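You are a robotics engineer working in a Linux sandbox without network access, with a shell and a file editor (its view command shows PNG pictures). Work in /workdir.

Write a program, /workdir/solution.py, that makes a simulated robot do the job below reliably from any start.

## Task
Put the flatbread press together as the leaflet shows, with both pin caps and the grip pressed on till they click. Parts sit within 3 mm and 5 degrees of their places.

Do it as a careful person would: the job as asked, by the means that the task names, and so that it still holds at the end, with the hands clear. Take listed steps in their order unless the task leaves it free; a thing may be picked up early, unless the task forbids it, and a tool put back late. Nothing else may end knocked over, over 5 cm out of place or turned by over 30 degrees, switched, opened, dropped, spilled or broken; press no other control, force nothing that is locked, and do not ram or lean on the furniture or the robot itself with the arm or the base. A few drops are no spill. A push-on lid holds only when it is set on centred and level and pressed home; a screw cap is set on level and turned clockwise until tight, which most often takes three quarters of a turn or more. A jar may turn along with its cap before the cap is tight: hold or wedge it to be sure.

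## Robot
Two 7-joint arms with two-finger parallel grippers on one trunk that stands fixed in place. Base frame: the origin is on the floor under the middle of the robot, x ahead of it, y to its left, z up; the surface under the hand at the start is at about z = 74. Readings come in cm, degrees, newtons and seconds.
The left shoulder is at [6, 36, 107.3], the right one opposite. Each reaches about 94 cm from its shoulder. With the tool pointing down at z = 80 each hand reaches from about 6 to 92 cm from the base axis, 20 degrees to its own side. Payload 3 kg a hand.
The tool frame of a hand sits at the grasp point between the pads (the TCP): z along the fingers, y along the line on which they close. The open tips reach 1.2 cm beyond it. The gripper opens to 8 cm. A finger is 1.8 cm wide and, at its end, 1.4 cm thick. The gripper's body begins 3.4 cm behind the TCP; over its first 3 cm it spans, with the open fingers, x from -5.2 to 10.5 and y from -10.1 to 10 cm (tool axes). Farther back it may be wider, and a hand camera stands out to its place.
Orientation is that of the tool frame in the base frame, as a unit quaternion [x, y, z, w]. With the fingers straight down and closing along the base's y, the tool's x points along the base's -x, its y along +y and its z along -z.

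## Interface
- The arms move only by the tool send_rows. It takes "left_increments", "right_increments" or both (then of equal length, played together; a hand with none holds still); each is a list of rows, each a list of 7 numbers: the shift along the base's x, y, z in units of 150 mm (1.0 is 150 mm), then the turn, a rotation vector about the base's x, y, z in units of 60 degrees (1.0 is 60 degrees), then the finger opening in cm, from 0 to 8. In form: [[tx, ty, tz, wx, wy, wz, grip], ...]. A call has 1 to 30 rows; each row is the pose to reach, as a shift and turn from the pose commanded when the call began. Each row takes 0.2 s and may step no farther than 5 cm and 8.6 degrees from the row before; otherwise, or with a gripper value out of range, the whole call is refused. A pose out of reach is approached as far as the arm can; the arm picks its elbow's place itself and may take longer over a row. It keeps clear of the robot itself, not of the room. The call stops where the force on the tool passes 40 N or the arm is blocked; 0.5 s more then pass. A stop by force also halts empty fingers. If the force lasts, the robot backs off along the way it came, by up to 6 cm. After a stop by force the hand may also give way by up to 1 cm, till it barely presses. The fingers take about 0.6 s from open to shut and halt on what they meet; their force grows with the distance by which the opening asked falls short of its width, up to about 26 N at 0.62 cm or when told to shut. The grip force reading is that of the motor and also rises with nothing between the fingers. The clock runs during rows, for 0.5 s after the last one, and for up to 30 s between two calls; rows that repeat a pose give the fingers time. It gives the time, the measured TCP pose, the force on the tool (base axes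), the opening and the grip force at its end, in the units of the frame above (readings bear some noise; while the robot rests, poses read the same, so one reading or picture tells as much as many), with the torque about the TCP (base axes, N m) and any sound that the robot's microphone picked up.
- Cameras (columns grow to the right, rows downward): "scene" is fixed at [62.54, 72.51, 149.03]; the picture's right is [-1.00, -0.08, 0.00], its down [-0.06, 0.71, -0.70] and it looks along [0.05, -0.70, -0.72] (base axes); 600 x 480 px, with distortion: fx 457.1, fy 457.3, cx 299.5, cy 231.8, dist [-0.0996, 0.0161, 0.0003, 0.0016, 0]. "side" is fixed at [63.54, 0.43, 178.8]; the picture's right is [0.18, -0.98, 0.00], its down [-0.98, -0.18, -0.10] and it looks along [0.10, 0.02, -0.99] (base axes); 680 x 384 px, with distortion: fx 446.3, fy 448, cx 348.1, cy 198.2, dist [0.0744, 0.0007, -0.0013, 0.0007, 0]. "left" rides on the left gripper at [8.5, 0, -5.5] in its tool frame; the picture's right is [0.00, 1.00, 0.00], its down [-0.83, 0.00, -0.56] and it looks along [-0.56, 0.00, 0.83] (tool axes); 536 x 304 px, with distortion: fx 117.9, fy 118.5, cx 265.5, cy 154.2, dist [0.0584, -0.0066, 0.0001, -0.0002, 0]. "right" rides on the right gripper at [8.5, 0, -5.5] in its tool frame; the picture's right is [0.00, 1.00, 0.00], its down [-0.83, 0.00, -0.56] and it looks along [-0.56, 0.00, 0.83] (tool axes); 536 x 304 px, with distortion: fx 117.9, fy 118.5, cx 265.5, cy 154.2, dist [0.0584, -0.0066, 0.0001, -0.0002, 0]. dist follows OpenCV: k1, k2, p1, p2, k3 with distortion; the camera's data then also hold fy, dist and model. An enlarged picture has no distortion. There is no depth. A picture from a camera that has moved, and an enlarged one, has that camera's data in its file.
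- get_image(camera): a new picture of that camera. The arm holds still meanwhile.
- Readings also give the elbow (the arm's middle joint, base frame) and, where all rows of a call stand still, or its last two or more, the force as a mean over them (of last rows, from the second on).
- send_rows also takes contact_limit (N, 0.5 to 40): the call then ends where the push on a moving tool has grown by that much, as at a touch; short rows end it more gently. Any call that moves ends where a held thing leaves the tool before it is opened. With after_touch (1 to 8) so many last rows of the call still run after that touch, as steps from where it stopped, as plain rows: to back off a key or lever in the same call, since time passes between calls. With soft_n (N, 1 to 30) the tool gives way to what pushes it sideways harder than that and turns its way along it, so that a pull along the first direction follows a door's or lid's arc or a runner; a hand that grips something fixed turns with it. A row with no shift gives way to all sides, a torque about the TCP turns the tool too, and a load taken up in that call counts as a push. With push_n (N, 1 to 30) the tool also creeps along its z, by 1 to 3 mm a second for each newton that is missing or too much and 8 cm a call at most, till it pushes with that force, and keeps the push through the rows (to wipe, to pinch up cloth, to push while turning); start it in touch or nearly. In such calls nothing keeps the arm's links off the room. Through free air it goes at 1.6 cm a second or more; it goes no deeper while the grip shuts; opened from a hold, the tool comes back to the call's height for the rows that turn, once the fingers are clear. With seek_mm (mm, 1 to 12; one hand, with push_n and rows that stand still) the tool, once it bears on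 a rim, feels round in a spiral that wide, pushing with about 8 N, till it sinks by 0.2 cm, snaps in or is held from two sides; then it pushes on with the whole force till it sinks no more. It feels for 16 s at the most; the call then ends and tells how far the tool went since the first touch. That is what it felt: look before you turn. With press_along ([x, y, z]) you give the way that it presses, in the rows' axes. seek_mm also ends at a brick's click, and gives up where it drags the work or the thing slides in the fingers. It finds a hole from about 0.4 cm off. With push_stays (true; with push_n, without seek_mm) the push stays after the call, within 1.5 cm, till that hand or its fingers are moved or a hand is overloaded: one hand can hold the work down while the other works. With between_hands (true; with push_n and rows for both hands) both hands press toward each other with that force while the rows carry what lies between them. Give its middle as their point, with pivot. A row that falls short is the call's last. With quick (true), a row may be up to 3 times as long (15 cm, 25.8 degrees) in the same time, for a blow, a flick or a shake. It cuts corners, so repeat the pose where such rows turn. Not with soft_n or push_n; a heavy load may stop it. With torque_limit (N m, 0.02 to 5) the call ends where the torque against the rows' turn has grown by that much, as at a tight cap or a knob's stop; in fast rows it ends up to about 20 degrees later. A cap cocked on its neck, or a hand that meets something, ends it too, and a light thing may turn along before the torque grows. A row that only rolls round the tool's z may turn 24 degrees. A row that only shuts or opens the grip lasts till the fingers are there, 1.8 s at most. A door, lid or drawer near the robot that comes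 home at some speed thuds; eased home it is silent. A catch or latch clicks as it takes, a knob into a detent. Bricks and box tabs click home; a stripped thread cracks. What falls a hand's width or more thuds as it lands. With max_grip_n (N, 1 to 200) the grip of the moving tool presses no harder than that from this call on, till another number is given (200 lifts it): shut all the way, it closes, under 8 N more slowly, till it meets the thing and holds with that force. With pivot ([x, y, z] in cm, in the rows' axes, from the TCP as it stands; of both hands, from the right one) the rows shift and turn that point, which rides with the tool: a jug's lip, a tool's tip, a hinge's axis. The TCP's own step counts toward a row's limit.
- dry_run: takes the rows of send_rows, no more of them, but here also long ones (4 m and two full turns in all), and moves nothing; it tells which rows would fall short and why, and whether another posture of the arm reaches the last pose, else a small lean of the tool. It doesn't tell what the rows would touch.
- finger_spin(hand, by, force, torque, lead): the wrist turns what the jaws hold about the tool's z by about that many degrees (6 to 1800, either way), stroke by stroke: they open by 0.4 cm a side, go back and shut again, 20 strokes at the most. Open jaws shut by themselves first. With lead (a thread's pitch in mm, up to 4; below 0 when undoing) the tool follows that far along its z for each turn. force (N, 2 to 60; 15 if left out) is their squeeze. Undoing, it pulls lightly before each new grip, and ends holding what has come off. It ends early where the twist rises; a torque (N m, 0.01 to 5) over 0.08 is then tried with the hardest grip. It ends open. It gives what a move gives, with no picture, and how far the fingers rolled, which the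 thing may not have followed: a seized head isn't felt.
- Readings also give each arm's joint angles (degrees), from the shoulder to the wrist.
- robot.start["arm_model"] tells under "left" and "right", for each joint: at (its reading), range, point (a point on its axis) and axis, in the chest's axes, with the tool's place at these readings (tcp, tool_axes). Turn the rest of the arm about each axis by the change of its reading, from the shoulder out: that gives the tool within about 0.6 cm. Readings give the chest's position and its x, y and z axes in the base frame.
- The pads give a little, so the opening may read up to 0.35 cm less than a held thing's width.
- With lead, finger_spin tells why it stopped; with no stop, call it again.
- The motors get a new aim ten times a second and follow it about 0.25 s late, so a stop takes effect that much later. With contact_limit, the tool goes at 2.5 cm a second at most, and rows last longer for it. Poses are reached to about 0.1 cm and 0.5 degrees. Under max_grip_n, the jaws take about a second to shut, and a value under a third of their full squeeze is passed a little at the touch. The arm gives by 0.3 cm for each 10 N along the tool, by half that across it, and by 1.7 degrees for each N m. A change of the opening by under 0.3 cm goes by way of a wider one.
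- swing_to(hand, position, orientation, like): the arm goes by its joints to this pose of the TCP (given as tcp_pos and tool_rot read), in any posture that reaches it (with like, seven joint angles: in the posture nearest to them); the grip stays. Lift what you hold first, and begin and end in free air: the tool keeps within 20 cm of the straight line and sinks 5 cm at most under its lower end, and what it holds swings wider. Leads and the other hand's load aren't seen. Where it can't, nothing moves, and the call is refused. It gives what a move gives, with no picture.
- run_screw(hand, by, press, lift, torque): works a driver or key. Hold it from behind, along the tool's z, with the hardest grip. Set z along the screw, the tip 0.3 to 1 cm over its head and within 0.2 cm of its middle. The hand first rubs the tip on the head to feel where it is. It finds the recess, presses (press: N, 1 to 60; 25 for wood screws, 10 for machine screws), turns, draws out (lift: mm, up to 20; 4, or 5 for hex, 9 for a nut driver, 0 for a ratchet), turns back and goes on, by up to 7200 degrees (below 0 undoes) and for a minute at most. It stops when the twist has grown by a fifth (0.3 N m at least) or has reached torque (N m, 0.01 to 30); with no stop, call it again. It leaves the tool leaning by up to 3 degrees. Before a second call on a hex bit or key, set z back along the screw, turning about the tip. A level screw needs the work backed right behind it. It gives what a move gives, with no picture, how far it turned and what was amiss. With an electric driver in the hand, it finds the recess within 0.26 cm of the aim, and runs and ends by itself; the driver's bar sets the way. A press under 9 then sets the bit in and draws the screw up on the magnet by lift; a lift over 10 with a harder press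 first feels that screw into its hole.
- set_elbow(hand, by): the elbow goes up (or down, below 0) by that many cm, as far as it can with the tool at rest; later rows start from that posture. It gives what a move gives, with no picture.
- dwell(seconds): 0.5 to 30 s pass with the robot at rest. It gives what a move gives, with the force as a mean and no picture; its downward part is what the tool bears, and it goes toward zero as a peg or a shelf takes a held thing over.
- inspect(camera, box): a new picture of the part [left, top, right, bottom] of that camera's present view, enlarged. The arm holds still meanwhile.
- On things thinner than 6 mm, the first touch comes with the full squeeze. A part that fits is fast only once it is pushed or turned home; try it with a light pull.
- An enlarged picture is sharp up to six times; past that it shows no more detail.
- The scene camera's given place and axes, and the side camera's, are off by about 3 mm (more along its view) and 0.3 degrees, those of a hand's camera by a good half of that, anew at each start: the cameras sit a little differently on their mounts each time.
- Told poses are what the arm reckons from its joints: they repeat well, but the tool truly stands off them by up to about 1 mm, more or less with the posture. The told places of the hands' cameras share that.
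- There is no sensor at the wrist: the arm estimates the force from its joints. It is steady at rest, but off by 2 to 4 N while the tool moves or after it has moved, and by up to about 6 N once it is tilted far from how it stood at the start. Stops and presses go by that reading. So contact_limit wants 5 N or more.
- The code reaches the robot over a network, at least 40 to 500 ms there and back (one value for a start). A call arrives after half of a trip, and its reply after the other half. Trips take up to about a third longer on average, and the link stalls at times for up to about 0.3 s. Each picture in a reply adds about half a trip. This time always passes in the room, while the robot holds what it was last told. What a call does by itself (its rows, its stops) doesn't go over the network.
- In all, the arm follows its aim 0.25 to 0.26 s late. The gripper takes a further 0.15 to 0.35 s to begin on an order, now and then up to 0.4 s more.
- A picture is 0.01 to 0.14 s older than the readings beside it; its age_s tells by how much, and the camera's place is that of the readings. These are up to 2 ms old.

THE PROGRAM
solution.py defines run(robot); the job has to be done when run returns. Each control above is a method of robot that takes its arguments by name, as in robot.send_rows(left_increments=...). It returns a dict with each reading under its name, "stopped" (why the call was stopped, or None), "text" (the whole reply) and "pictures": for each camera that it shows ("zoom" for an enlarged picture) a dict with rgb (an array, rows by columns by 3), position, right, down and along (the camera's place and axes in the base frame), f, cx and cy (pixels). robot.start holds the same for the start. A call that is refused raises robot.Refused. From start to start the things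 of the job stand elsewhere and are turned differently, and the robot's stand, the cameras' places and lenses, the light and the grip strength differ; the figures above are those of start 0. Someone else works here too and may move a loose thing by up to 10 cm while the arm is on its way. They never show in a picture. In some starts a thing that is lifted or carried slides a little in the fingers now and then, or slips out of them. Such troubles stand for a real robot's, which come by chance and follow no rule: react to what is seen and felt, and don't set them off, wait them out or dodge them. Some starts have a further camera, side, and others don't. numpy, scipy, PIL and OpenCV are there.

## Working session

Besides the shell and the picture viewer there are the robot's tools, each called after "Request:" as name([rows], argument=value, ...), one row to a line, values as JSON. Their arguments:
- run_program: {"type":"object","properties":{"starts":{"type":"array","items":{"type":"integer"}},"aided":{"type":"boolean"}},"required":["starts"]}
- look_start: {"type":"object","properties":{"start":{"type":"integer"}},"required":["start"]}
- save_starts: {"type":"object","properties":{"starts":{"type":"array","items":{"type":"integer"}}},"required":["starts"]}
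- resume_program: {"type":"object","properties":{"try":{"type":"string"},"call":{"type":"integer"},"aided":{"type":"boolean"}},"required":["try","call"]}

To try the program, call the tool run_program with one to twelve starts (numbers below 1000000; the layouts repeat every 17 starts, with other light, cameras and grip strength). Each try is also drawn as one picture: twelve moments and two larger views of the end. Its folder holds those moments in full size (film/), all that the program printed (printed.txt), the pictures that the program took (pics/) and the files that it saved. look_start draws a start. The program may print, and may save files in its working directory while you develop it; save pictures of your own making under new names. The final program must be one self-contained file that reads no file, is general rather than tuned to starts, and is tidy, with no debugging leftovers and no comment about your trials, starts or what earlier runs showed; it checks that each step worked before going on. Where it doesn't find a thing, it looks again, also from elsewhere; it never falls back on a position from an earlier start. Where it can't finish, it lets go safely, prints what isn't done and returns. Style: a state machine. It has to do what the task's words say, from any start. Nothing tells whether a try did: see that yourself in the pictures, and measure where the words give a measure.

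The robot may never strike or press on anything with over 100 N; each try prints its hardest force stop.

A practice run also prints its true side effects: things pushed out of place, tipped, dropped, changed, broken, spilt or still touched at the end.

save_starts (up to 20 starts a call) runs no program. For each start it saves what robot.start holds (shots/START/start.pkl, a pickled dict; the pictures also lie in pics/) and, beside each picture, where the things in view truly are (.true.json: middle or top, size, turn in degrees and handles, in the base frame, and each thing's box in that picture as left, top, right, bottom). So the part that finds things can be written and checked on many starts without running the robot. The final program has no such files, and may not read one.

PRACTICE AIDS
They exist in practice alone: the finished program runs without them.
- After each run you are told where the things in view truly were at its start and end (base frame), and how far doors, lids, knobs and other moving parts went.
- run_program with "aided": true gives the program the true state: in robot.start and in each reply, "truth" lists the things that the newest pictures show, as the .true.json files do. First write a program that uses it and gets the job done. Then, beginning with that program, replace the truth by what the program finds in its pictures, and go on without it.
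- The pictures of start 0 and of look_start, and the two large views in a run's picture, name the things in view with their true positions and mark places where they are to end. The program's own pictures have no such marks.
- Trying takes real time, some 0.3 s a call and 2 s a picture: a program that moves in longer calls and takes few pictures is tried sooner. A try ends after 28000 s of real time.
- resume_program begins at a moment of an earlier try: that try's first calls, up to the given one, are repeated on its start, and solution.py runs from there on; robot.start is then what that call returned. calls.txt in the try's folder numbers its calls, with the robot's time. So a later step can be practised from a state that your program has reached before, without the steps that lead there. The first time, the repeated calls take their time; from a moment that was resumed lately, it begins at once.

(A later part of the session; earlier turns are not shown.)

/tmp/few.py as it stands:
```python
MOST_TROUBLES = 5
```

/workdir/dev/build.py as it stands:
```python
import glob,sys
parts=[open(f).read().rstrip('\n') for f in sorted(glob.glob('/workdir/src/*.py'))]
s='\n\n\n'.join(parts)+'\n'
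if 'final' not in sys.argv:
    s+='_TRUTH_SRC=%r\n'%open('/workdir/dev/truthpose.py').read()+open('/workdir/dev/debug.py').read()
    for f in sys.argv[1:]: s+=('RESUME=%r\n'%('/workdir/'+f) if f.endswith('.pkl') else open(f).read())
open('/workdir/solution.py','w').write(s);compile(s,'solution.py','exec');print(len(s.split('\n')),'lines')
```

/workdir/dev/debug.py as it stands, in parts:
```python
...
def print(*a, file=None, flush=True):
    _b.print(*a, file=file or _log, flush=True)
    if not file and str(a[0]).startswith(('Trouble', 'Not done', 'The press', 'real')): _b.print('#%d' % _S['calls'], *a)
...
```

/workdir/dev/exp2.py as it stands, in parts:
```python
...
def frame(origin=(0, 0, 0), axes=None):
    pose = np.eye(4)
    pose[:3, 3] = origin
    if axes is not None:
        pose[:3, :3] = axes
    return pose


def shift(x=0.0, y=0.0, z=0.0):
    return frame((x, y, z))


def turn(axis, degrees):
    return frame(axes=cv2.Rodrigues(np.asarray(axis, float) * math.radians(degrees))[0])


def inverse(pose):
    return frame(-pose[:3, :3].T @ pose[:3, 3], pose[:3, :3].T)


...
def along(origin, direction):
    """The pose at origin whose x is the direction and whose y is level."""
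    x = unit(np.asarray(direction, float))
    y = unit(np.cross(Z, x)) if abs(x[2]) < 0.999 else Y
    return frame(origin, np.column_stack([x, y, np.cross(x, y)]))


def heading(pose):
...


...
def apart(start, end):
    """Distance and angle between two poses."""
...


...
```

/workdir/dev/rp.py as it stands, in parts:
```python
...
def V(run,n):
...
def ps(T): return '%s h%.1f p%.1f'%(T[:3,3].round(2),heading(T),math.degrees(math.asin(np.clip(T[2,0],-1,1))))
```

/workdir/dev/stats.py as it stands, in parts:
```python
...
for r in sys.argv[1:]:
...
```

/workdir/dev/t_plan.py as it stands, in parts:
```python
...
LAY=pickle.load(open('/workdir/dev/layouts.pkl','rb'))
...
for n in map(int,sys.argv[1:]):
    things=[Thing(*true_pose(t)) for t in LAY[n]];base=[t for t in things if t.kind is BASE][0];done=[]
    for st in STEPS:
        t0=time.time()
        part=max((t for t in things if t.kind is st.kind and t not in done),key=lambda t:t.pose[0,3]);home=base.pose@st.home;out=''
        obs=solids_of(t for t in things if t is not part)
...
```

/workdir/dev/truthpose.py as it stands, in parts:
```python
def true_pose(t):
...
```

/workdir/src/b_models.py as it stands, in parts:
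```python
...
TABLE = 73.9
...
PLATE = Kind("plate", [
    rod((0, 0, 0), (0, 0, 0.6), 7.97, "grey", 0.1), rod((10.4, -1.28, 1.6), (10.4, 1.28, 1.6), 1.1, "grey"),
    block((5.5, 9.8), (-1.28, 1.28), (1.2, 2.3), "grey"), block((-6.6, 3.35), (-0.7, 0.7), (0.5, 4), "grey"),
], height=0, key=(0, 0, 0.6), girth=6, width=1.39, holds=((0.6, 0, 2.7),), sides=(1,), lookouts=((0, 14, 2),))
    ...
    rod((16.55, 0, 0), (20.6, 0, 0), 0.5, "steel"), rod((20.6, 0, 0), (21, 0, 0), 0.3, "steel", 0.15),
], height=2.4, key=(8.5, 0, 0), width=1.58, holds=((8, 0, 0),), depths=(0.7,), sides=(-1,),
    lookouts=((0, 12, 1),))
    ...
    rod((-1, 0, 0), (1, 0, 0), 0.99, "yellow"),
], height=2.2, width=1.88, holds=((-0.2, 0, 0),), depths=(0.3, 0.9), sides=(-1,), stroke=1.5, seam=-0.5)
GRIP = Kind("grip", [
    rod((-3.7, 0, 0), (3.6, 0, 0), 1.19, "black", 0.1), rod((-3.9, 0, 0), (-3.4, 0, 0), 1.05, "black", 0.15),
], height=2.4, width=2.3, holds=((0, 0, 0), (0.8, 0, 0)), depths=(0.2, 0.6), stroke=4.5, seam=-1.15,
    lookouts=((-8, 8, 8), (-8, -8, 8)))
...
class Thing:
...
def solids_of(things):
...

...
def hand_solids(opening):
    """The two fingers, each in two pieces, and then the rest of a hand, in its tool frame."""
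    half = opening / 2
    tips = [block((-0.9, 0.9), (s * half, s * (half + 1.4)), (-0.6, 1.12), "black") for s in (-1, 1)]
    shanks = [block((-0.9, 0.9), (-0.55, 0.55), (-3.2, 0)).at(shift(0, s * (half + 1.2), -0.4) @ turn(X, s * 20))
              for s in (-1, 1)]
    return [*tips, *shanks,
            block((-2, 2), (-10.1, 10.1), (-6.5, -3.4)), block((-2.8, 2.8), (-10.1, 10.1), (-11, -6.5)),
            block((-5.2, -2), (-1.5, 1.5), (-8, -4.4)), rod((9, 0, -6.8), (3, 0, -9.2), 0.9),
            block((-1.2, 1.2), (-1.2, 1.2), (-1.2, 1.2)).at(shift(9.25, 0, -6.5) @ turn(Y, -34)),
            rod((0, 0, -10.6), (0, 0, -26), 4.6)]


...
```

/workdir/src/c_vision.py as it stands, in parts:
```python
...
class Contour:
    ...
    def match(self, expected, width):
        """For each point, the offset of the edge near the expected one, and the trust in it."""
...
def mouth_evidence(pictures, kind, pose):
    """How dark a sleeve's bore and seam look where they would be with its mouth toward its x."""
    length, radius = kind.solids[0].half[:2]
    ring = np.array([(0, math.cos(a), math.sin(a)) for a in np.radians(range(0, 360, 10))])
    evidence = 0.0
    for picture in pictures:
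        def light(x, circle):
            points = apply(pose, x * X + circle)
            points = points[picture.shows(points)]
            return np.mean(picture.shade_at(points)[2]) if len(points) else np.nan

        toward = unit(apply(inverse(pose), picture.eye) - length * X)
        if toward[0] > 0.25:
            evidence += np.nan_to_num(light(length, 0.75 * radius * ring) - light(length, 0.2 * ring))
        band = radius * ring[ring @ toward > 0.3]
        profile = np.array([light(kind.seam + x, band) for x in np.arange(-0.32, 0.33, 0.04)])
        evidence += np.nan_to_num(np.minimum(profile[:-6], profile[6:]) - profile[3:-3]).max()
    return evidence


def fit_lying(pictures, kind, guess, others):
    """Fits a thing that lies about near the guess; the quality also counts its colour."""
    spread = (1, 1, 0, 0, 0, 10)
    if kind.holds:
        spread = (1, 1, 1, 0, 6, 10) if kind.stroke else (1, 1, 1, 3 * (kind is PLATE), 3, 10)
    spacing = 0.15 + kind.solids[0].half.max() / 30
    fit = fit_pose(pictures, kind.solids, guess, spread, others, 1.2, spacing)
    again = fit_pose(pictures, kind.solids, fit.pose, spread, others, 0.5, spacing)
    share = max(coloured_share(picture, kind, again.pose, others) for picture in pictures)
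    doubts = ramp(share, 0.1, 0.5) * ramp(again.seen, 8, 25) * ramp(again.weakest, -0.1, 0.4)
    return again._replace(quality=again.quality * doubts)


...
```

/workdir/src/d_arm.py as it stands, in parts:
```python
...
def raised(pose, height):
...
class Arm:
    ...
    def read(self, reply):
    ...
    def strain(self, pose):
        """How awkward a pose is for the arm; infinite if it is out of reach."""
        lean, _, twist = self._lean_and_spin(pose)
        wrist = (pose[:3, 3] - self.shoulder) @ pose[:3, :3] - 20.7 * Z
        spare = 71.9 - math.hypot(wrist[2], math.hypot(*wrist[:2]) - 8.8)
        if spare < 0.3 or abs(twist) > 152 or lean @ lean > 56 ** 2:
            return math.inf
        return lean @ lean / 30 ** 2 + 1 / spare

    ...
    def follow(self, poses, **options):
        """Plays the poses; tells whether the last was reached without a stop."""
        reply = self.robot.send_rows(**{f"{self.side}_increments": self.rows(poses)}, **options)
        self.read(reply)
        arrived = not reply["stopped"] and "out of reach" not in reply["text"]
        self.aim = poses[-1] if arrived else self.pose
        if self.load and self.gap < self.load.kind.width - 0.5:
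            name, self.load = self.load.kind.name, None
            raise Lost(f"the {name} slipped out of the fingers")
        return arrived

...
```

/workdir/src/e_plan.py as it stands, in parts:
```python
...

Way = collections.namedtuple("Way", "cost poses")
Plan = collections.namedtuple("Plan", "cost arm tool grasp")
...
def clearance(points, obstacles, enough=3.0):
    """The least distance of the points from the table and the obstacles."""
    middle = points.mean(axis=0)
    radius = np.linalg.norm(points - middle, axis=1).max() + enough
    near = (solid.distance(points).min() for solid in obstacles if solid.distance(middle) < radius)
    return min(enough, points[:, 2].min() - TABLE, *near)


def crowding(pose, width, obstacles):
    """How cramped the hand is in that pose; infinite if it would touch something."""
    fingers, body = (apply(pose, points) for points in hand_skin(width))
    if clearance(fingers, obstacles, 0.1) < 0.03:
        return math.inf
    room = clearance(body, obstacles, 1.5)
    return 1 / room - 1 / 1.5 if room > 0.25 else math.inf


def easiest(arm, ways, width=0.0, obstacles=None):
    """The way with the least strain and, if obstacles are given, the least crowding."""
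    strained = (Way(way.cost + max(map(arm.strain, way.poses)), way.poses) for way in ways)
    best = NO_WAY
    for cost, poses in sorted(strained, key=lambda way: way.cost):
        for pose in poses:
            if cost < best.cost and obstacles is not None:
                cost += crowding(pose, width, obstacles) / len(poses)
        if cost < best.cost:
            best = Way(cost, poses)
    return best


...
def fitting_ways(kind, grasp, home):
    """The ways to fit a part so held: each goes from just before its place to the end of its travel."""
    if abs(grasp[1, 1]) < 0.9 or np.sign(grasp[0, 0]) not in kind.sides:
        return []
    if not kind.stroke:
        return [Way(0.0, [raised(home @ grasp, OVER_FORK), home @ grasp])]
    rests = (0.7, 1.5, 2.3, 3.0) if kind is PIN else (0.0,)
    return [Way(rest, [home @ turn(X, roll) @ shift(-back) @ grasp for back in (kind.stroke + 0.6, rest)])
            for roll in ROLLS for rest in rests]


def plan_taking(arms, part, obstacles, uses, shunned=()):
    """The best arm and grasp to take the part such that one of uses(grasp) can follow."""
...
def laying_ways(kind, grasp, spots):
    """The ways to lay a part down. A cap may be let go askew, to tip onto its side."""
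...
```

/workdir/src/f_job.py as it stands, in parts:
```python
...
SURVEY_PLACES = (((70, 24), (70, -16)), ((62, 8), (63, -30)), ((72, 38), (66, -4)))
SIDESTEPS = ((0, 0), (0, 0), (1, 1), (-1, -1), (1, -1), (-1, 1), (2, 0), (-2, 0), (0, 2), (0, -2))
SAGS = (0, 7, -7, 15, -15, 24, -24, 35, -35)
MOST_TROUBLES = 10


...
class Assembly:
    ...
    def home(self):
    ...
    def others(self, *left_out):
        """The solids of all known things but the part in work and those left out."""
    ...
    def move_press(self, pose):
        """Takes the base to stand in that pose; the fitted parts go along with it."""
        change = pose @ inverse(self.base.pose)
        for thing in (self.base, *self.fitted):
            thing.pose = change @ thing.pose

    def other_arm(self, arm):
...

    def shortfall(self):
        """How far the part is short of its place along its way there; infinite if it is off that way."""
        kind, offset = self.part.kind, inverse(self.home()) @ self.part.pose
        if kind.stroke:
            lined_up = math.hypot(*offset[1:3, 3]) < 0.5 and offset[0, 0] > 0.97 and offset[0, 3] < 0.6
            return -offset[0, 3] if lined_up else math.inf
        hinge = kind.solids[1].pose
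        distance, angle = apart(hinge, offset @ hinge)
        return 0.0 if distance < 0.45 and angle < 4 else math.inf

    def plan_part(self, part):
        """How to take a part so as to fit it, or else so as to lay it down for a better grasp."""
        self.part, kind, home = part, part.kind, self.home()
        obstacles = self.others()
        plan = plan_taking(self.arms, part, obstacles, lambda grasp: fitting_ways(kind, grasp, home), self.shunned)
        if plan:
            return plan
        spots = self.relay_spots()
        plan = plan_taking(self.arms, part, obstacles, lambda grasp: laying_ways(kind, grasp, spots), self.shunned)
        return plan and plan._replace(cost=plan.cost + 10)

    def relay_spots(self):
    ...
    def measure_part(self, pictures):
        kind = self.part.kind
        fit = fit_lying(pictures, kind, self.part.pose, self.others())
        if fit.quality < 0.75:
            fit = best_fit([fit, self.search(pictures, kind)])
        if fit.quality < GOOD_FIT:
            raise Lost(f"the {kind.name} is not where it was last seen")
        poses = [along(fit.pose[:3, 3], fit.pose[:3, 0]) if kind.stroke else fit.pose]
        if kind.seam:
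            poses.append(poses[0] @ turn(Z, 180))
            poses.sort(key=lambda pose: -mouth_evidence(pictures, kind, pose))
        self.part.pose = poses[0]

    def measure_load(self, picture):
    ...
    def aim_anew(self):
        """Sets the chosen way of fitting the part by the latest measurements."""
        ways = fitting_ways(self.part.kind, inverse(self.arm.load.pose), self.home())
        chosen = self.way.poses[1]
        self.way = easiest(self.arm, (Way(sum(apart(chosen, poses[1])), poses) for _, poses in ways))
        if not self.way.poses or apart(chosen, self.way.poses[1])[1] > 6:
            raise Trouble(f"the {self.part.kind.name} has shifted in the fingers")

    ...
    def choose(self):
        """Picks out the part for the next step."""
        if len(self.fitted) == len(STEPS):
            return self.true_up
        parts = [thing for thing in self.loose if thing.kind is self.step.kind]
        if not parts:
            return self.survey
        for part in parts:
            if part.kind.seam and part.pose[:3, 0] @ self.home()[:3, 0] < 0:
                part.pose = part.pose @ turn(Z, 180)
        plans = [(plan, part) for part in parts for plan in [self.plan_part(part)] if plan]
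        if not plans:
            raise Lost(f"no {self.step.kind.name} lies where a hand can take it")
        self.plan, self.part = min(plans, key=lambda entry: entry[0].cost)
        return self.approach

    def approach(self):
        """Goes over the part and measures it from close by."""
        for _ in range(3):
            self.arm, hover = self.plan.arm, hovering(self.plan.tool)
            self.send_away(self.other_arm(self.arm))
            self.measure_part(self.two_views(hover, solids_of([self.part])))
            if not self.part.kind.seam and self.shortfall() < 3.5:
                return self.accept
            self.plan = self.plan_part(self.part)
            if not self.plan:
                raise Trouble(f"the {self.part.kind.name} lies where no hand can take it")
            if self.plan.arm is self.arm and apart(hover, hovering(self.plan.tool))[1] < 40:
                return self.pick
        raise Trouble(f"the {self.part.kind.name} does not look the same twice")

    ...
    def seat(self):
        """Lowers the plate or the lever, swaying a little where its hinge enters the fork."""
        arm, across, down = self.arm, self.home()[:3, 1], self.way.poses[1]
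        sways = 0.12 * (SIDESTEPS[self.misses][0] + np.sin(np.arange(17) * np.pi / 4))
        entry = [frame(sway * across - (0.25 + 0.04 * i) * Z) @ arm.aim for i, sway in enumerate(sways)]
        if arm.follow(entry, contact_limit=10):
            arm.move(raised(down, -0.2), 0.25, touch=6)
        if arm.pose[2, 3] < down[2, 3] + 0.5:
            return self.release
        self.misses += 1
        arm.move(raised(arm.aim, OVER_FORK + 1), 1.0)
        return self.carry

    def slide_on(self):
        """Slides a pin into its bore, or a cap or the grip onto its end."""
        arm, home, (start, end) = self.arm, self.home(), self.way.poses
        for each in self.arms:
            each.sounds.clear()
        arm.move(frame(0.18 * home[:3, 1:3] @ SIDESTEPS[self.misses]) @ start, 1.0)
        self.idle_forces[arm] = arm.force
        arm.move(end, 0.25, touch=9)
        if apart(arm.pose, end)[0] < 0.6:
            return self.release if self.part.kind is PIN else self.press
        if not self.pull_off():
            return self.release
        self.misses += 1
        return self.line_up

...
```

```bash
cd /workdir && cat > dev/ed.py <<'E'
def rep(f,*pairs):
    p='/workdir/'+(f if '/' in f else 'src/'+f);s=open(p).read()
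    for a,b in zip(pairs[::2],pairs[1::2]):
        assert s.count(a)==1,(f,s.count(a),a)
        s=s.replace(a,b)
    open(p,'w').write(s)
E
python3 - <<'E'
exec(open('dev/ed.py').read())
rep('b_models.py',"(-0.6, 1.12)","(-0.6, 1.2)","depths=(0.3, 0.9)","depths=(0.6, 0.9)","depths=(0.2, 0.6), stroke=4.5","depths=(0.2, 0.5, 0.8), stroke=4.5",
 "depths=(0.7,), sides","depths=(0.7, 0.9), sides")
rep('e_plan.py',
'''Way = collections.namedtuple("Way", "cost poses")''','''Way = collections.namedtuple("Way", "cost poses margin", defaults=(-0.05,))''',
'''points[:, 2].min() - TABLE, *near)''','''points[:, 2].min() - TABLE - 0.35, *near)''',
'''def crowding(pose, width, obstacles):
    """How cramped the hand is in that pose; infinite if it would touch something."""''','''def crowding(pose, width, obstacles, margin):
    """How cramped the hand is in that pose; infinite if it would touch, or the fingers lack the margin."""''',
'''clearance(fingers, obstacles, 0.1) < 0.03''','''clearance(fingers, obstacles, 0.5) < margin''',
'''    strained = (Way(way.cost + max(map(arm.strain, way.poses)), way.poses) for way in ways)''','''    strained = (way._replace(cost=way.cost + max(map(arm.strain, way.poses))) for way in ways)''',
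'''    for cost, poses in sorted(''','''    for cost, poses, margin in sorted(''',
'''crowding(pose, width, obstacles) / len''','''crowding(pose, width, obstacles, margin) / len''',
'''    return [Way(rest, [home @ turn(X, roll) @ shift(-back) @ grasp for back in (kind.stroke + 0.6, rest)])
            for roll in ROLLS for rest in rests]''','''    travels = [np.linspace(kind.stroke + 0.6, rest, 5 if kind is GRIP else 2) for rest in rests]
    return [Way(backs[-1], [home @ turn(X, roll) @ shift(-back) @ grasp for back in backs], 0.22)
            for roll in ROLLS for backs in travels]''')
rep('d_arm.py',
'''        arrived = not reply["stopped"] and "out of reach" not in reply["text"]
        self.aim = poses[-1] if arrived else self.pose
''','''        fell_short = "out of reach" in reply["text"]
        self.aim = self.pose if reply["stopped"] or fell_short else poses[-1]
''',
'''slipped out of the fingers")
        return arrived''','''slipped out of the fingers")
        return not reply["stopped"] and apart(self.aim, poses[-1])[0] < 0.3''',
"spare = 71.9 -","spare = 71.6 -")
rep('c_vision.py',
'''light(length, 0.2 * ring))''','''light(length, 0.2 * ring) - 0.2)''',
'''    spread = (1, 1, 0, 0, 0, 10)
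    if kind.holds:
        spread = (1, 1, 1, 0, 6, 10) if kind.stroke else (1, 1, 1, 3 * (kind is PLATE), 3, 10)
''','''    spread = (1, 1, bool(kind.holds), 0, 0, 10)
    if level:
        guess = frame(guess[:3, 3]) @ turn(Z, heading(guess))
    elif kind.holds:
        spread = (1, 1, 1, 0, 6, 10) if kind.stroke else (1, 1, 1, 3 * (kind is PLATE), 3, 10)
''',
'''def fit_lying(pictures, kind, guess, others):''','''def fit_lying(pictures, kind, guess, others, level=False):''')
s=open('src/f_job.py').read()
s=s.replace("way.poses[1]","way.poses[-1]")
open('src/f_job.py','w').write(s)
rep('f_job.py',
'''        for thing in (self.base, *self.fitted):
            thing.pose = change @ thing.pose
''','''        self.base.pose = pose
        for part in self.fitted:
            part.pose = change @ part.pose
''',
'''SIDESTEPS = ((0, 0), (0, 0), (1, 1), (-1, -1), (1, -1), (-1, 1), (2, 0), (-2, 0), (0, 2), (0, -2))''',
'''SIDESTEPS = ((0, 0), (0, 0), (0, 0.25), (0, -0.25), (0.25, 0), (-0.25, 0), (0, 0.5), (0, -0.5))''',
'''sways = 0.12 * (SIDESTEPS[self.misses][0] + np.sin(np.arange(17) * np.pi / 4))''','''sways = SIDESTEPS[self.misses][1] / 2 + 0.12 * np.sin(np.arange(17) * np.pi / 4)''',
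'''frame(0.18 * home[:3, 1:3] @ SIDESTEPS''','''frame(home[:3, 1:3] @ SIDESTEPS''',
'''(start, end) = self.arm, self.home(), self.way.poses''','''(start, *_, end) = self.arm, self.home(), self.way.poses''',
'''(Way(sum(apart(chosen, poses[1])), poses) for _, poses in ways))''','''(Way(sum(apart(chosen, way.poses[-1])), way.poses) for way in ways))''',
'''    def shortfall(self):
        """How far the part is short of its place along its way there; infinite if it is off that way."""
        kind, offset = self.part.kind, inverse(self.home()) @ self.part.pose
''','''    def shortfall(self):
        """How far the part is short of its place along its way there; infinite if it is off that way."""
        kind, offset = self.part.kind, inverse(self.home()) @ self.part.pose
''',
'''        poses = [along(fit.pose[:3, 3], fit.pose[:3, 0]) if kind.stroke else fit.pose]
        if kind.seam:
            poses.append(poses[0] @ turn(Z, 180))
            poses.sort(key=lambda pose: -mouth_evidence(pictures, kind, pose))
        self.part.pose = poses[0]
''','''        level = fit_lying(pictures, kind, fit.pose, self.others(), level=True)
        pose = level.pose if level.quality > fit.quality - 0.08 else fit.pose
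        self.part.pose = along(pose[:3, 3], pose[:3, 0]) if kind.stroke else pose
        if kind.seam:
            self.find_mouth(pictures)

    def find_mouth(self, pictures):
        """Turns a cap or the grip so that its x points out of its mouth."""
        poses = (self.part.pose, self.part.pose @ turn(Z, 180))
        for self.part.pose in sorted(poses, key=lambda pose: mouth_evidence(pictures, self.part.kind, pose)):
            if self.shortfall() < self.part.kind.stroke:
                break
''',
'''    def plan_part(self, part):
        """How to take a part so as to fit it, or else so as to lay it down for a better grasp."""
        self.part, kind, home = part, part.kind, self.home()
        obstacles = self.others()
''','''    def plan_part(self, part, doubt=0.0):
        """How to take a part so as to fit it, or else so as to lay it down for a better grasp.

        A part that was only seen from afar may lie higher than it seemed, by the doubt.
        """
        self.part, kind, home = part, part.kind, self.home()
        part, obstacles = Thing(kind, raised(part.pose, doubt)), self.others()
''',
'''for plan in [self.plan_part(part)] if plan]''','''for plan in [self.plan_part(part, 0.8)] if plan]''',
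'''        self.plan = self.plan_part(self.part)
        if self.relays > 3''','''        self.plan = self.plan_part(self.part, 0.2)
        if self.relays > 3''')
s=open('dev/t_plan.py').read().replace('poses[1]','poses[-1]').replace("key=lambda t:t.pose[0,3])","key=lambda t:-t.pose[0,3])")
s=s.replace("things=[Thing(*true_pose(t)) for t in LAY[n]];","things=[Thing(k,raised(T,-.1)) for k,T in map(true_pose,LAY[n])];")
open('dev/t_plan.py','w').write(s)
E
cat > /tmp/t.py <<'E'
exec(open('/workdir/dev/rp.py').read())
for ns in ((17,18),(31,32)):
    P=[V('020_start40',n) for n in ns];p=P[-1];k=p.part.kind;oth=solids_of(p.world)
    f=fit_lying(P,k,p.part.pose,oth);g=fit_lying(P,k,f.pose,oth,True);print(ps(f.pose),np.round(f[1:],2),ps(g.pose),np.round(g[1:],2))
E
python3 /tmp/t.py
(timeout 500 python3 dev/t_plan.py 0 1 2 3 4 5 6 7 8 > /tmp/p1.txt &  timeout 500 python3 dev/t_plan.py 9 10 11 12 13 14 15 16 > /tmp/p2.txt; wait); cat /tmp/p1.txt /tmp/p2.txt | grep -E "grip|NONE|None| [4-9]\.[0-9] "
```

```text
[ 62.34 -21.75  76.88] h86.5 p-4.9 [  0.64 207.     0.33] [ 62.31 -21.65  76.98] h87.3 p0.0 [  0.66 223.     0.35]
[ 62.35 -21.82  76.84] h87.0 p-4.3 [  0.6  209.     0.31] [ 62.33 -21.75  76.92] h87.6 p0.0 [  0.8  214.     0.44]
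0 plate's pin l 4.5 (-14,-5|-118) (-10,-19|-91) rest0.7 1s
0 grip RELAY r (3,-1|153) [59.5 -9.5] l 2.3 (0,-19|-180) (-7,-20|-178) rest0.0 3s
1 plate's pin r 4.3 (18,7|111) (20,-19|93) rest0.7 1s
1 grip RELAY r (3,-9|22) [62. -7.] l 2.5 (0,-19|-179) (-7,-20|-178) rest0.0 2s
2 plate's pin r 4.3 (19,-2|83) (20,-19|93) rest0.7 1s
2 grip RELAY r (0,0|173) [67.  -4.5] l 4.1 (3,-10|0) (-19,-10|1) rest0.0 3s
3 plate's pin cap l 1.7 (0,-11|-94) (0,-4|-89) rest0.0 brace 4.9 (27,-23|211) 0s
3 grip l 9.4 (-18,-36|-182) (0,-37|-180) rest0.0 1s
4 plate's pin r 4.5 (19,-1|86) (20,-19|93) rest0.7 1s
4 grip RELAY r (-1,-19|-3) [59.5  0.5] l 2.3 (0,-19|-180) (-7,-20|-178) rest0.0 2s
5 grip r 5.5 (2,-29|184) (18,-30|174) rest0.0 1s
6 plate's pin cap l 1.5 (-9,-1|-82) (-10,-3|-90) rest0.0 brace 4.7 (27,-23|211) 0s
6 grip RELAY r (3,0|176) [67.   0.5] l 2.6 (3,-10|-180) (-19,-10|-178) rest0.0 3s
7 grip r 5.5 (6,-29|193) (18,-30|174) rest0.0 1s
8 grip r 5.5 (-9,-28|161) (18,-30|174) rest0.0 1s
9 grip r 3.4 (-5,-19|164) (19,-20|176) rest0.0 1s
10 plate's pin cap l 1.7 (0,-11|-93) (0,-4|-89) rest0.0 brace 5.4 (27,-23|211) 0s
10 grip RELAY r (0,-19|180) [59.5  3. ] l 2.1 (0,-19|-180) (-3,-20|-179) rest0.0 3s
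11 grip r 3.4 (-1,-19|176) (19,-20|176) rest0.0 1s
12 grip r 5.6 (-6,-29|167) (18,-30|174) rest0.0 1s
13 grip r 5.6 (10,-28|201) (18,-30|174) rest0.0 1s
14 grip r 5.6 (13,-26|206) (18,-30|174) rest0.0 1s
15 grip r 5.5 (-4,-29|172) (18,-30|174) rest0.0 1s
16 grip r 3.4 (-4,-19|168) (19,-20|176) rest0.0 1s
```

```bash
cd /workdir && cat > dev/slides.py <<'E'
import sys,re,glob,numpy as np
for r in sys.argv[1:]:
  for f in sorted(glob.glob(f'/workdir/runs/{r}*/log.txt')):
    last=np.zeros(5)
    for l in open(f):
        m=re.match(r'\s+part v\d+ \S+ (\w+)',l)
        if m: kind=m[1]
        if '] pick' in l: last=np.zeros(5)
        m=re.match(r'\s+load (v\d+) q([\d.]+)\S+ off \[(.*?)\] h(\S+) p(\S+)(?: ERR \[(.*?)\])?',l)
        if m:
            v=np.array([float(x) for x in m[3].split()]+[float(m[4]),float(m[5])]);e=np.abs([float(x) for x in (m[6] or '0').split()]).max()
            if np.abs(v-last)[:3].max()>.2 or np.abs(v-last)[3:].max()>2 or e>.33 or float(m[2])<.6: print(f.split('/')[3],kind,' '.join(l.split())[5:])
            last=v
E
python3 dev/slides.py 019 020_start3 020_start42 020_start45 | grep -v " cap " | head -40
```

```text
019_start9 lever v33 q0.78/221 off [-0.09 -0.04 -0.24] h0.3 p-0.3 ERR [-0.09 0.04 -0.12] (-90.0,90)
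020_start35 lever v35 q0.95/223 off [ 0.02 0.02 -0.34] h-0.2 p1.4 ERR [-0.01 -0.04 0.1 ] (-89.0,91)
020_start35 grip v61 q0.84/107 off [-0.07 -0.02 -0.6 ] h0.2 p-0.9 ERR [-0.12 0. 0.08] (-90.0,90)
020_start36 lever v35 q0.96/219 off [ 0.04 0. -0.07] h-0.3 p-0.7 ERR [ 0.01 -0.02 -0.36] (-97.0,90)
```

```bash
cd /workdir && cat > dev/brief.py <<'E'
import sys,re,glob
A=dict(survey='S',approach='a',pick='p',carry='c',lay_down='L',brace='b',line_up='',seat='v',slide_on='>',press='!',release='',check='k',true_up='T',recover='R',give_up='G')
for r in sys.argv[1:]:
  for f in sorted(glob.glob(f'/workdir/runs/{r}*/log.txt')):
    o=''
    for l in open(f):
        if l[0]=='[': o+=A.get(l.split()[2],'?')
        elif 'is in place' in l: o+=' '
        elif 'heard' in l: o+='*' if 'snap' in l else '(%s)'%l.split('heard:')[1].strip()[:6]
        if 'passed its limit' in l: o+='(40N)'
    print(f.split('/')[3],o)
E
python3 dev/brief.py 019 020; grep -h -A22 "pick left cost .* spin -[89]" runs/020_start37/log.txt | head -16 | sed 's/  */ /g' | cut -c1-120
```

```text
019_start0 Sapcvk apc>k apcRcb>!*k apcvk apc>k apcb>!*k apcLapc>!*k T
019_start10 Sapcvk apc>k apcb>!*k apcvk apc>k apcb>!*k apcLapc>*!k T
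019_start5 SapcLapcRSapcRSapcvk apc>k apcb>!*k apcvk apc>k RSRSRSG
019_start9 Sapcvk apc>k apcb>!*k apcvk apc>k RSapcb>!*k apc>!*k T
020_start35 Sapcvk apc>k apcb>!*k apcvk apc>k apcb>!*k apcLap(40N)c>!*k T
020_start36 SapRapcvk apc>k apcb>!*k apcvk apc>k RSapcb>!*k aRapcLapRapc>*!k T
020_start37 Sapcvk apc>k apcb>!*k apcvk apc>k apcb>!*kRSaRSRSRSG
020_start38 SRSRSRSRSG
020_start39 SapcLapcvk apc>k apcb>!*k apcvk apc>k apcb>!*k apc>*!k T
020_start40 Sapcvk apc>>>>>>>>>>RLapc>>>>>>>>>>RLapc>>RcRcG
020_start42 Sapcvk apc>k apcb>*!kRaRSaRSaRSaG
020_start45 Sapcvk apc>k apcb>!*k apcvk apc>k apcb>!*k apc>>>>>>>>>>RLapc>>>!*k T
[109s #48] pick left cost 2.4 lean [ 2. -8.] spin -97
 #50 l [60.01, -20.87, 77.18] F [0.6, -0.7, 0.0] gap 3.26 0.1 
 #51 l [60.01, -20.85, 77.18] gap 1.89 34.2
 #52 l [60.01, -20.86, 80.69] gap 1.89 34.1
[119s #52] carry 
 load v19 q0.93/107 off [ 0.01 -0. -0.01] h-0.3 p0.1 ERR [ 0.01 -0.07 0.12] (-133.0,89)
 load v20 q0.88/109 off [ 0.02 -0. 0.03] h-0.3 p-0.4 ERR [ 0.01 -0.06 0.14] (170.0,91)
 press v20 q1.00/127 [72.07 13.2 73.9 ] h1.2 p-0.0 ERR [ 0.07 -0.3 -0.05] (-90.0,0)
[126s #56] line_up 
 load v21 q0.89/109 off [0.09 0. 0.09] h-0.3 p-1.1 ERR [ 0.05 -0. 0.13] (174.0,91)
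 press v21 q0.88/65 [72.07 13.25 73.9 ] h1.2 p-0.0 ERR [ 0.07 -0.25 -0.05] (-90.0,0)
[127s #58] slide_on 
 #60 l [82.47, 8.57, 77.69] F [0.2, -4.7, 3.4] gap 1.89 33.9 
 #61 l [82.45, 9.18, 77.72] F [1.2, -5.4, 2.0] gap 1.89 33.8 
[137s #61] release 
[142s #64] check 
```

```bash
cd /workdir && python3 - <<'E'
exec(open('dev/ed.py').read())
rep('f_job.py',
'''        if plan:
            return plan
        spots = self.relay_spots()
        plan = plan_taking(self.arms, part, obstacles, lambda grasp: laying_ways(kind, grasp, spots), self.shunned)
        return plan and plan._replace(cost=plan.cost + 10)
''','''        if plan and (plan.cost < AWKWARD or self.relays):
            return plan
        spots = self.relay_spots()
        relay = plan_taking(self.arms, part, obstacles, lambda grasp: laying_ways(kind, grasp, spots), self.shunned)
        return relay._replace(cost=relay.cost + AWKWARD) if relay else plan
''',"MOST_TROUBLES = 10\n","AWKWARD = 8\nMOST_TROUBLES = 10\n")
E
python3 dev/build.py /tmp/few.py
```

```text
1536 lines
```

Request:
run_program(starts=[5,38,40,46,47,48,49,50], aided=true)

```text
start 5: the program ran to its end; ended at 417 s after 238 calls; force stops 0; side effects: none; picture: runs/022_start5/film.png
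truly, at the start (base frame, cm): press plate middle [67.6, 27.2, 76.0], turned -138.0 degrees; press lever middle [69.2, -17.2, 77.0], turned -85.0 degrees; hinge pin middle [68.3, -29.4, 77.0], turned -90.0 degrees; hinge pin middle [60.8, -30.1, 77.0], turned -90.0 degrees; pin cap middle [84.1, 23.8, 76.6], turned 91.0 degrees; pin cap middle [84.0, 30.8, 76.6], turned 91.0 degrees; lever grip middle [77.3, -26.5, 77.0], turned -85.0 degrees; parts board middle [69.6, -24.7, 75.5], turned -85.0 degrees; press base middle [72.0, 3.5, 77.8], turned -90.0 degrees
truly, at the end (base frame, cm): press plate middle [73.7, 3.5, 78.0], turned -90.0 degrees; press lever middle [71.5, 3.5, 80.6], turned -90.0 degrees; hinge pin middle [61.6, 3.4, 80.5], turned -2.0 degrees; hinge pin middle [82.4, 3.4, 77.5], turned 180.0 degrees; pin cap middle [61.6, 7.2, 80.5], turned 0.0 degrees; pin cap middle [82.4, 7.2, 77.5], turned 180.0 degrees; lever grip middle [82.0, 3.4, 80.6], turned -90.0 degrees; parts board middle [69.6, -24.6, 75.5], turned -85.0 degrees; cap rest middle [84.0, 27.3, 75.1], turned -89.0 degrees; press base middle [72.0, 3.5, 77.8], turned -90.0 degrees
#238 The press is put together.
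#238 real 412s cpu 57s pictures 66

start 38: the program ran to its end; ended at 536 s after 271 calls; force stops 0; side effects: none; picture: runs/022_start38/film.png
truly, at the start (base frame, cm): press plate middle [69.1, 34.8, 76.0], turned -86.0 degrees; press lever middle [74.2, -7.4, 77.0], turned -93.0 degrees; hinge pin middle [71.6, -19.3, 77.0], turned -99.0 degrees; hinge pin middle [64.1, -18.9, 77.0], turned -99.0 degrees; pin cap middle [84.7, 25.5, 76.6], turned 89.0 degrees; pin cap middle [84.8, 32.5, 76.6], turned 89.0 degrees; lever grip middle [81.0, -17.8, 77.0], turned -93.0 degrees; parts board middle [73.6, -14.9, 75.5], turned -93.0 degrees; cap rest middle [84.8, 29.0, 75.1], turned -91.0 degrees; press base middle [72.0, 8.5, 77.8], turned -90.0 degrees
truly, at the end (base frame, cm): press plate middle [73.7, 8.5, 78.0], turned -90.0 degrees; press lever middle [71.5, 8.6, 80.6], turned -90.0 degrees; hinge pin middle [82.4, 8.3, 77.5], turned -180.0 degrees; hinge pin middle [61.6, 8.3, 80.5], turned 180.0 degrees; pin cap middle [61.6, 12.1, 80.5], turned 179.0 degrees; pin cap middle [82.4, 12.1, 77.5], turned -180.0 degrees; lever grip middle [82.0, 8.6, 80.6], turned -90.0 degrees; cap rest middle [85.1, 29.0, 75.1], turned -90.0 degrees; parts board middle [73.6, -14.9, 75.5], turned -93.0 degrees; press base middle [72.0, 8.5, 77.8], turned -90.0 degrees
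#28 Trouble: the plate slipped out of the fingers.
#271 The press is put together.
#271 real 519s cpu 98s pictures 76

start 40: the program ran to its end; ended at 556 s after 312 calls; force stops 0; side effects: none; picture: runs/022_start40/film.png
truly, at the start (base frame, cm): press plate middle [66.5, 38.3, 76.0], turned -96.0 degrees; press lever middle [72.5, -7.0, 77.0], turned -93.0 degrees; hinge pin middle [69.9, -18.9, 77.0], turned -98.0 degrees; hinge pin middle [62.4, -18.5, 77.0], turned -98.0 degrees; pin cap middle [84.3, 30.7, 76.6], turned 97.0 degrees; pin cap middle [83.4, 37.6, 76.6], turned 97.0 degrees; lever grip middle [79.2, -17.3, 77.0], turned -93.0 degrees; parts board middle [71.9, -14.4, 75.5], turned -93.0 degrees; press base middle [72.0, 13.5, 77.8], turned -90.0 degrees
truly, at the end (base frame, cm): press plate middle [73.7, 13.6, 78.0], turned -90.0 degrees; press lever middle [71.5, 13.5, 80.6], turned -90.0 degrees; hinge pin middle [61.6, 13.4, 80.5], turned -180.0 degrees; hinge pin middle [82.4, 13.3, 77.5], turned 0.0 degrees; pin cap middle [61.6, 17.2, 80.5], turned -180.0 degrees; pin cap middle [82.4, 17.1, 77.5], turned -180.0 degrees; lever grip middle [82.0, 13.5, 80.6], turned -90.0 degrees; cap rest middle [84.1, 34.2, 75.1], turned -84.0 degrees; press base middle [72.0, 13.5, 77.8], turned -90.0 degrees; parts board middle [71.9, -14.3, 75.5], turned -93.0 degrees
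#46 Trouble: the pin is not where it was last seen.
#312 The press is put together.
#312 real 599s cpu 143s pictures 84

start 46: the program ran to its end; ended at 459 s after 241 calls; force stops 0; side effects: none; picture: runs/022_start46/film.png
truly, at the start (base frame, cm): press plate middle [67.0, 26.0, 76.0], turned -158.0 degrees; press lever middle [79.0, -16.6, 77.0], turned -103.0 degrees; hinge pin middle [74.4, -27.9, 77.0], turned -109.0 degrees; hinge pin middle [67.1, -26.2, 77.0], turned -109.0 degrees; pin cap middle [84.6, 17.3, 76.6], turned 103.0 degrees; pin cap middle [83.1, 24.2, 76.6], turned 103.0 degrees; lever grip middle [83.9, -28.0, 77.0], turned -103.0 degrees; press base middle [72.0, 3.5, 77.8], turned -90.0 degrees; cap rest middle [83.9, 20.8, 75.1], turned -77.0 degrees; parts board middle [77.1, -23.9, 75.5], turned -103.0 degrees
truly, at the end (base frame, cm): press plate middle [73.8, 3.5, 78.0], turned -90.0 degrees; press lever middle [71.5, 3.5, 80.6], turned -90.0 degrees; hinge pin middle [61.6, 3.3, 80.5], turned -2.0 degrees; hinge pin middle [82.4, 3.3, 77.5], turned -180.0 degrees; pin cap middle [61.6, 7.1, 80.5], turned 177.0 degrees; pin cap middle [82.4, 7.1, 77.5], turned 180.0 degrees; lever grip middle [82.0, 3.5, 80.6], turned -90.0 degrees; parts board middle [77.2, -23.9, 75.5], turned -103.0 degrees; cap rest middle [84.0, 20.7, 75.1], turned -78.0 degrees; press base middle [72.0, 3.5, 77.8], turned -90.0 degrees
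#241 The press is put together.
#241 real 493s cpu 91s pictures 65

start 47: the program ran to its end; ended at 471 s after 244 calls; force stops 0; side effects: none; picture: runs/022_start47/film.png
truly, at the start (base frame, cm): press plate middle [68.4, 36.4, 76.0], turned 162.0 degrees; press lever middle [72.6, -16.9, 77.0], turned -69.0 degrees; hinge pin middle [75.0, -28.8, 77.0], turned -75.0 degrees; hinge pin middle [68.0, -31.5, 77.0], turned -75.0 degrees; pin cap middle [83.1, 22.7, 76.6], turned 83.0 degrees; pin cap middle [83.9, 29.6, 76.6], turned 83.0 degrees; lever grip middle [82.9, -23.7, 77.0], turned -69.0 degrees; parts board middle [75.0, -24.0, 75.5], turned -69.0 degrees; press base middle [72.0, 3.5, 77.8], turned -90.0 degrees; cap rest middle [83.5, 26.1, 75.1], turned -97.0 degrees
truly, at the end (base frame, cm): press plate middle [73.8, 3.5, 78.0], turned -90.0 degrees; press lever middle [71.5, 3.6, 80.6], turned -90.0 degrees; hinge pin middle [82.4, 3.4, 77.5], turned -180.0 degrees; hinge pin middle [61.6, 3.4, 80.5], turned -2.0 degrees; pin cap middle [61.6, 7.2, 80.5], turned 0.0 degrees; pin cap middle [82.4, 7.2, 77.5], turned -180.0 degrees; lever grip middle [82.0, 3.6, 80.6], turned -90.0 degrees; parts board middle [75.1, -24.0, 75.5], turned -69.0 degrees; cap rest middle [83.5, 26.1, 75.1], turned -98.0 degrees; press base middle [72.0, 3.5, 77.8], turned -90.0 degrees
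#244 The press is put together.
#244 real 489s cpu 81s pictures 67

start 48: the program ran to its end; ended at 464 s after 223 calls; force stops 0; side effects: none; picture: runs/022_start48/film.png
truly, at the start (base frame, cm): press plate middle [68.8, 33.3, 76.0], turned -170.0 degrees; press lever middle [75.2, -15.8, 77.0], turned -64.0 degrees; hinge pin middle [78.7, -27.5, 77.0], turned -69.0 degrees; hinge pin middle [72.0, -30.8, 77.0], turned -69.0 degrees; pin cap middle [83.4, 26.3, 76.6], turned 64.0 degrees; pin cap middle [86.5, 32.6, 76.6], turned 64.0 degrees; lever grip middle [86.1, -21.5, 77.0], turned -64.0 degrees; parts board middle [78.3, -22.6, 75.5], turned -64.0 degrees; press base middle [72.0, 3.5, 77.8], turned -90.0 degrees
truly, at the end (base frame, cm): press plate middle [73.7, 3.5, 78.0], turned -90.0 degrees; press lever middle [71.5, 3.5, 80.6], turned -90.0 degrees; hinge pin middle [82.4, 3.3, 77.5], turned -180.0 degrees; hinge pin middle [61.6, 3.3, 80.5], turned -2.0 degrees; pin cap middle [82.4, 7.1, 77.5], turned 180.0 degrees; pin cap middle [61.6, 7.1, 80.5], turned 0.0 degrees; lever grip middle [82.0, 3.5, 80.6], turned -90.0 degrees; parts board middle [78.3, -22.6, 75.5], turned -64.0 degrees; cap rest middle [85.4, 29.2, 75.1], turned -117.0 degrees; press base middle [72.0, 3.5, 77.8], turned -90.0 degrees
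#223 The press is put together.
#223 real 420s cpu 53s pictures 61

start 49: the program ran to its end; ended at 430 s after 260 calls; force stops 0; side effects: none; picture: runs/022_start49/film.png
truly, at the start (base frame, cm): press plate middle [64.0, 26.9, 76.0], turned 122.0 degrees; press lever middle [76.6, -19.5, 77.0], turned -98.0 degrees; hinge pin middle [73.1, -31.2, 77.0], turned -103.0 degrees; hinge pin middle [65.6, -30.2, 77.0], turned -103.0 degrees; pin cap middle [85.1, 25.3, 76.6], turned 72.0 degrees; pin cap middle [87.3, 32.0, 76.6], turned 72.0 degrees; lever grip middle [82.5, -30.4, 77.0], turned -98.0 degrees; parts board middle [75.4, -26.9, 75.5], turned -98.0 degrees; press base middle [72.0, 3.5, 77.8], turned -90.0 degrees; cap rest middle [86.2, 28.7, 75.1], turned -108.0 degrees
truly, at the end (base frame, cm): press plate middle [73.8, 3.5, 78.0], turned -90.0 degrees; press lever middle [71.5, 3.5, 80.6], turned -90.0 degrees; hinge pin middle [82.4, 3.3, 77.5], turned -180.0 degrees; hinge pin middle [61.6, 3.3, 80.5], turned -2.0 degrees; pin cap middle [82.4, 7.1, 77.5], turned -180.0 degrees; pin cap middle [61.6, 7.1, 80.5], turned 0.0 degrees; lever grip middle [82.0, 3.5, 80.6], turned -90.0 degrees; parts board middle [75.4, -26.8, 75.5], turned -98.0 degrees; cap rest middle [86.3, 28.6, 75.1], turned -109.0 degrees; press base middle [72.0, 3.5, 77.8], turned -90.0 degrees
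#260 The press is put together.
#260 real 476s cpu 88s pictures 69

start 50: the program ran to its end; ended at 388 s after 230 calls; force stops 0; side effects: none; picture: runs/022_start50/film.png
truly, at the start (base frame, cm): press plate middle [66.6, 19.6, 76.0], turned -93.0 degrees; press lever middle [75.8, -17.3, 77.0], turned -102.0 degrees; hinge pin middle [71.4, -28.7, 77.0], turned -107.0 degrees; hinge pin middle [64.1, -27.2, 77.0], turned -107.0 degrees; pin cap middle [85.0, 15.6, 76.6], turned 97.0 degrees; pin cap middle [84.1, 22.5, 76.6], turned 97.0 degrees; lever grip middle [80.9, -28.6, 77.0], turned -102.0 degrees; parts board middle [74.0, -24.6, 75.5], turned -102.0 degrees; press base middle [72.0, -1.5, 77.8], turned -90.0 degrees; cap rest middle [84.5, 19.0, 75.1], turned -83.0 degrees
truly, at the end (base frame, cm): press plate middle [73.8, -1.5, 78.0], turned -90.0 degrees; press lever middle [71.5, -1.5, 80.6], turned -90.0 degrees; hinge pin middle [61.6, -1.7, 80.5], turned 0.0 degrees; hinge pin middle [82.4, -1.7, 77.5], turned 180.0 degrees; pin cap middle [61.6, 2.1, 80.5], turned 0.0 degrees; pin cap middle [82.4, 2.1, 77.5], turned 180.0 degrees; lever grip middle [82.0, -1.5, 80.6], turned -90.0 degrees; parts board middle [74.1, -24.6, 75.5], turned -102.0 degrees; cap rest middle [84.8, 19.0, 75.1], turned -83.0 degrees
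#230 The press is put together.
#230 real 380s cpu 50s pictures 64
```

```bash
cd /workdir; cp -r src bak/src_022; python3 dev/brief.py 022; python3 dev/slides.py 022 | cut -c1-130 | head -20; python3 dev/stats.py 022 | sed 's/  */ /g'
```

```text
022_start38 SapcRSapcvk apc>k apcb>!*k apcvk apc>k apcb>!*k apcLapc>*!k T
022_start40 Sapcvk aRSapc>k apcb>!*k apcvk apc>k apcb>!*k apcLapcLapc>!*k T
022_start46 SapcLapcvk apc>k apcb>!*k apcvk apc>k apcb>!*k apc>!*k T
022_start47 Sapcvk apc>k apcb>!*k apcvk apc>k apcb>!*k apcLapc>!*k T
022_start48 Sapcvk apc>k apcb>!*k apcvk apc>k apcb>!*k apc>!*k T
022_start49 Sapcvk apc>k apcb>!*k apcvk apc>k apcb>!*k apcLapc>*!k T
022_start5 SapcLapcvk apc>k apcb>!*k apcvk apc>k apcb>*!k apc>*!k T
022_start50 Sapcvk apc>k apcb>!*k apcvk apc>k apcb>!*k apc>!*k T
022_start40 cap v33 q0.58/27 off [ 0.27 -0. 0.08] h0.0 p-0.9 ERR [0.11 0.04 0. ] (-172.0,88)
022_start40 cap v54 q0.80/33 off [ 0.08 0.01 -0.21] h0.0 p-0.3 ERR [ 0.09 -0.11 -0.01] (-173.0,90)
022_start40 grip v65 q0.96/90 off [-0.09 -0.01 0.22] h0.1 p0.4 ERR [-0.12 0.07 -0.13] (-93.0,91)
022_start50 lever v36 q0.95/254 off [-0.09 -0.03 -0.29] h0.1 p0.2 ERR [-0. -0.05 -0.11] (-89.0,90)
022_start50 cap v50 q0.76/33 off [-0.09 0.01 -0.22] h0.1 p-0.6 ERR [ 0. -0.12 0.07] (-173.0,90)
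hinged carry grip 8 q [0.85 0.89] n [338. 384.] med [-0.01 0.03 -0.1 ] max [0.07 0.19 0.1 ]
hinged true_up grip 22 q [0.87 0.97] n [386. 508.] med [ 0.01 0.01 -0.1 ] max [0.23 0.15 0.1 ]
load carry cap 32 q [0.58 0.77] n [27. 33.] med [ 0.01 -0.02 -0.03] max [0.13 0.17 0.16]
load carry grip 29 q [0.77 0.94] n [ 89. 105.] med [-0.07 0.03 -0.16] max [0.2 0.13 0.25]
load carry lever 16 q [0.62 0.92] n [220. 246.] med [ 0.03 -0.04 -0.11] max [0.12 0.17 0.26]
load carry pin 32 q [0.74 0.99] n [45. 90.] med [ 0.01 0.11 -0.15] max [0.14 0.22 0.26]
load carry plate 19 q [0.92 0.99] n [313. 370.] med [-0.04 0.01 -0.09] max [0.1 0.16 0.19]
load line_up cap 16 q [0.68 0.88] n [32. 34.] med [-0.01 -0.03 -0.03] max [0.1 0.17 0.11]
load line_up grip 8 q [0.91 0.94] n [100. 106.] med [-0.08 0.02 -0.12] max [0.16 0.11 0.21]
load line_up lever 17 q [0.78 0.94] n [202. 230.] med [-0.01 -0.02 -0.15] max [0.1 0.11 0.25]
load line_up pin 16 q [0.87 0.99] n [36. 79.] med [ 0.01 0.08 -0.16] max [0.07 0.19 0.22]
load line_up plate 17 q [0.98 0.99] n [368. 379.] med [ 0.01 0. -0.1 ] max [0.1 0.13 0.13]
part approach cap 16 q [0.78 0.94] n [62. 68.] med [-0.03 -0.01 -0.05] max [0.13 0.22 0.2 ]
part approach grip 18 q [0.83 0.94] n [151. 158.] med [-0.06 0.03 -0.18] max [0.18 0.11 0.35]
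part approach lever 8 q [0.67 0.9 ] n [200. 204.] med [-0.01 -0.01 -0.12] max [0.18 0.13 0.21]
part approach pin 17 q [0.53 0.92] n [166. 198.] med [-0.03 0.03 -0.15] max [0.08 0.12 0.46]
part approach plate 11 q [0.97 0.98] n [292. 302.] med [ 0.02 0.08 -0.12] max [0.15 0.13 0.21]
part check cap 16 q [0.91 0.99] n [77. 83.] med [-0.01 -0.08 -0.04] max [0.11 0.2 0.18]
part check grip 8 q [0.91 0.94] n [159. 168.] med [-0.02 0.01 -0.21] max [0.07 0.16 0.3 ]
part check lever 8 q [0.75 0.93] n [168. 178.] med [-0.03 0. -0.16] max [0.14 0.11 0.2 ]
part check pin 16 q [0.67 0.93] n [ 99. 112.] med [ 0. -0.04 -0.24] max [0.27 0.16 0.36]
part check plate 8 q [0.99 1. ] n [277. 284.] med [-0.01 0.04 -0.14] max [0.15 0.2 0.18]
press carry cap 16 q [0.88 0.94] n [207. 309.] med [-0.04 0.02 -0.05] max [0.12 0.15 0.05]
press carry grip 8 q [0.9 0.93] n [183. 228.] med [-0.01 0.01 -0.05] max [0.07 0.15 0.05]
press carry lever 8 q [0.7 0.88] n [302. 370.] med [ 0.01 -0.1 -0.05] max [0.07 0.19 0.05]
press carry pin 16 q [0.86 0.91] n [119. 260.] med [ 0. -0.01 -0.05] max [0.09 0.16 0.05]
press carry plate 8 q [0.93 0.96] n [523. 534.] med [-0.03 0.01 -0.05] max [0.11 0.21 0.05]
press check cap 16 q [0.73 0.88] n [178. 302.] med [-0.02 -0.01 -0.05] max [0.09 0.17 0.05]
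press check grip 8 q [0.9 0.95] n [190. 229.] med [-0.01 0. -0.05] max [0.09 0.2 0.05]
press check lever 8 q [0.92 0.94] n [384. 505.] med [ 0.01 -0.01 -0.05] max [0.07 0.08 0.05]
press check pin 16 q [0.76 0.96] n [212. 294.] med [-0.01 0.04 -0.05] max [0.12 0.26 0.05]
press check plate 8 q [0.85 0.91] n [320. 342.] med [-0.03 0.08 -0.05] max [0.09 0.2 0.05]
press line_up cap 16 q [0.8 0.89] n [57. 91.] med [-0.06 -0.01 -0.05] max [0.2 0.14 0.05]
press line_up grip 8 q [0. 0.95] n [ 0. 19.] med [-0.01 0.01 -0.05] max [0.07 0.15 0.05]
press line_up lever 17 q [0.94 0.99] n [57. 87.] med [-0.01 0.07 -0.05] max [0.08 0.16 0.05]
press line_up pin 16 q [0.88 0.95] n [35. 50.] med [ 0.01 0. -0.05] max [0.07 0.2 0.05]
press line_up plate 17 q [0.82 0.98] n [104. 125.] med [ 0. 0.06 -0.05] max [0.08 0.13 0.05]
press true_up grip 11 q [0.9 0.94] n [293. 312.] med [ 0. 0.02 -0.05] max [0.18 0.11 0.05]
```

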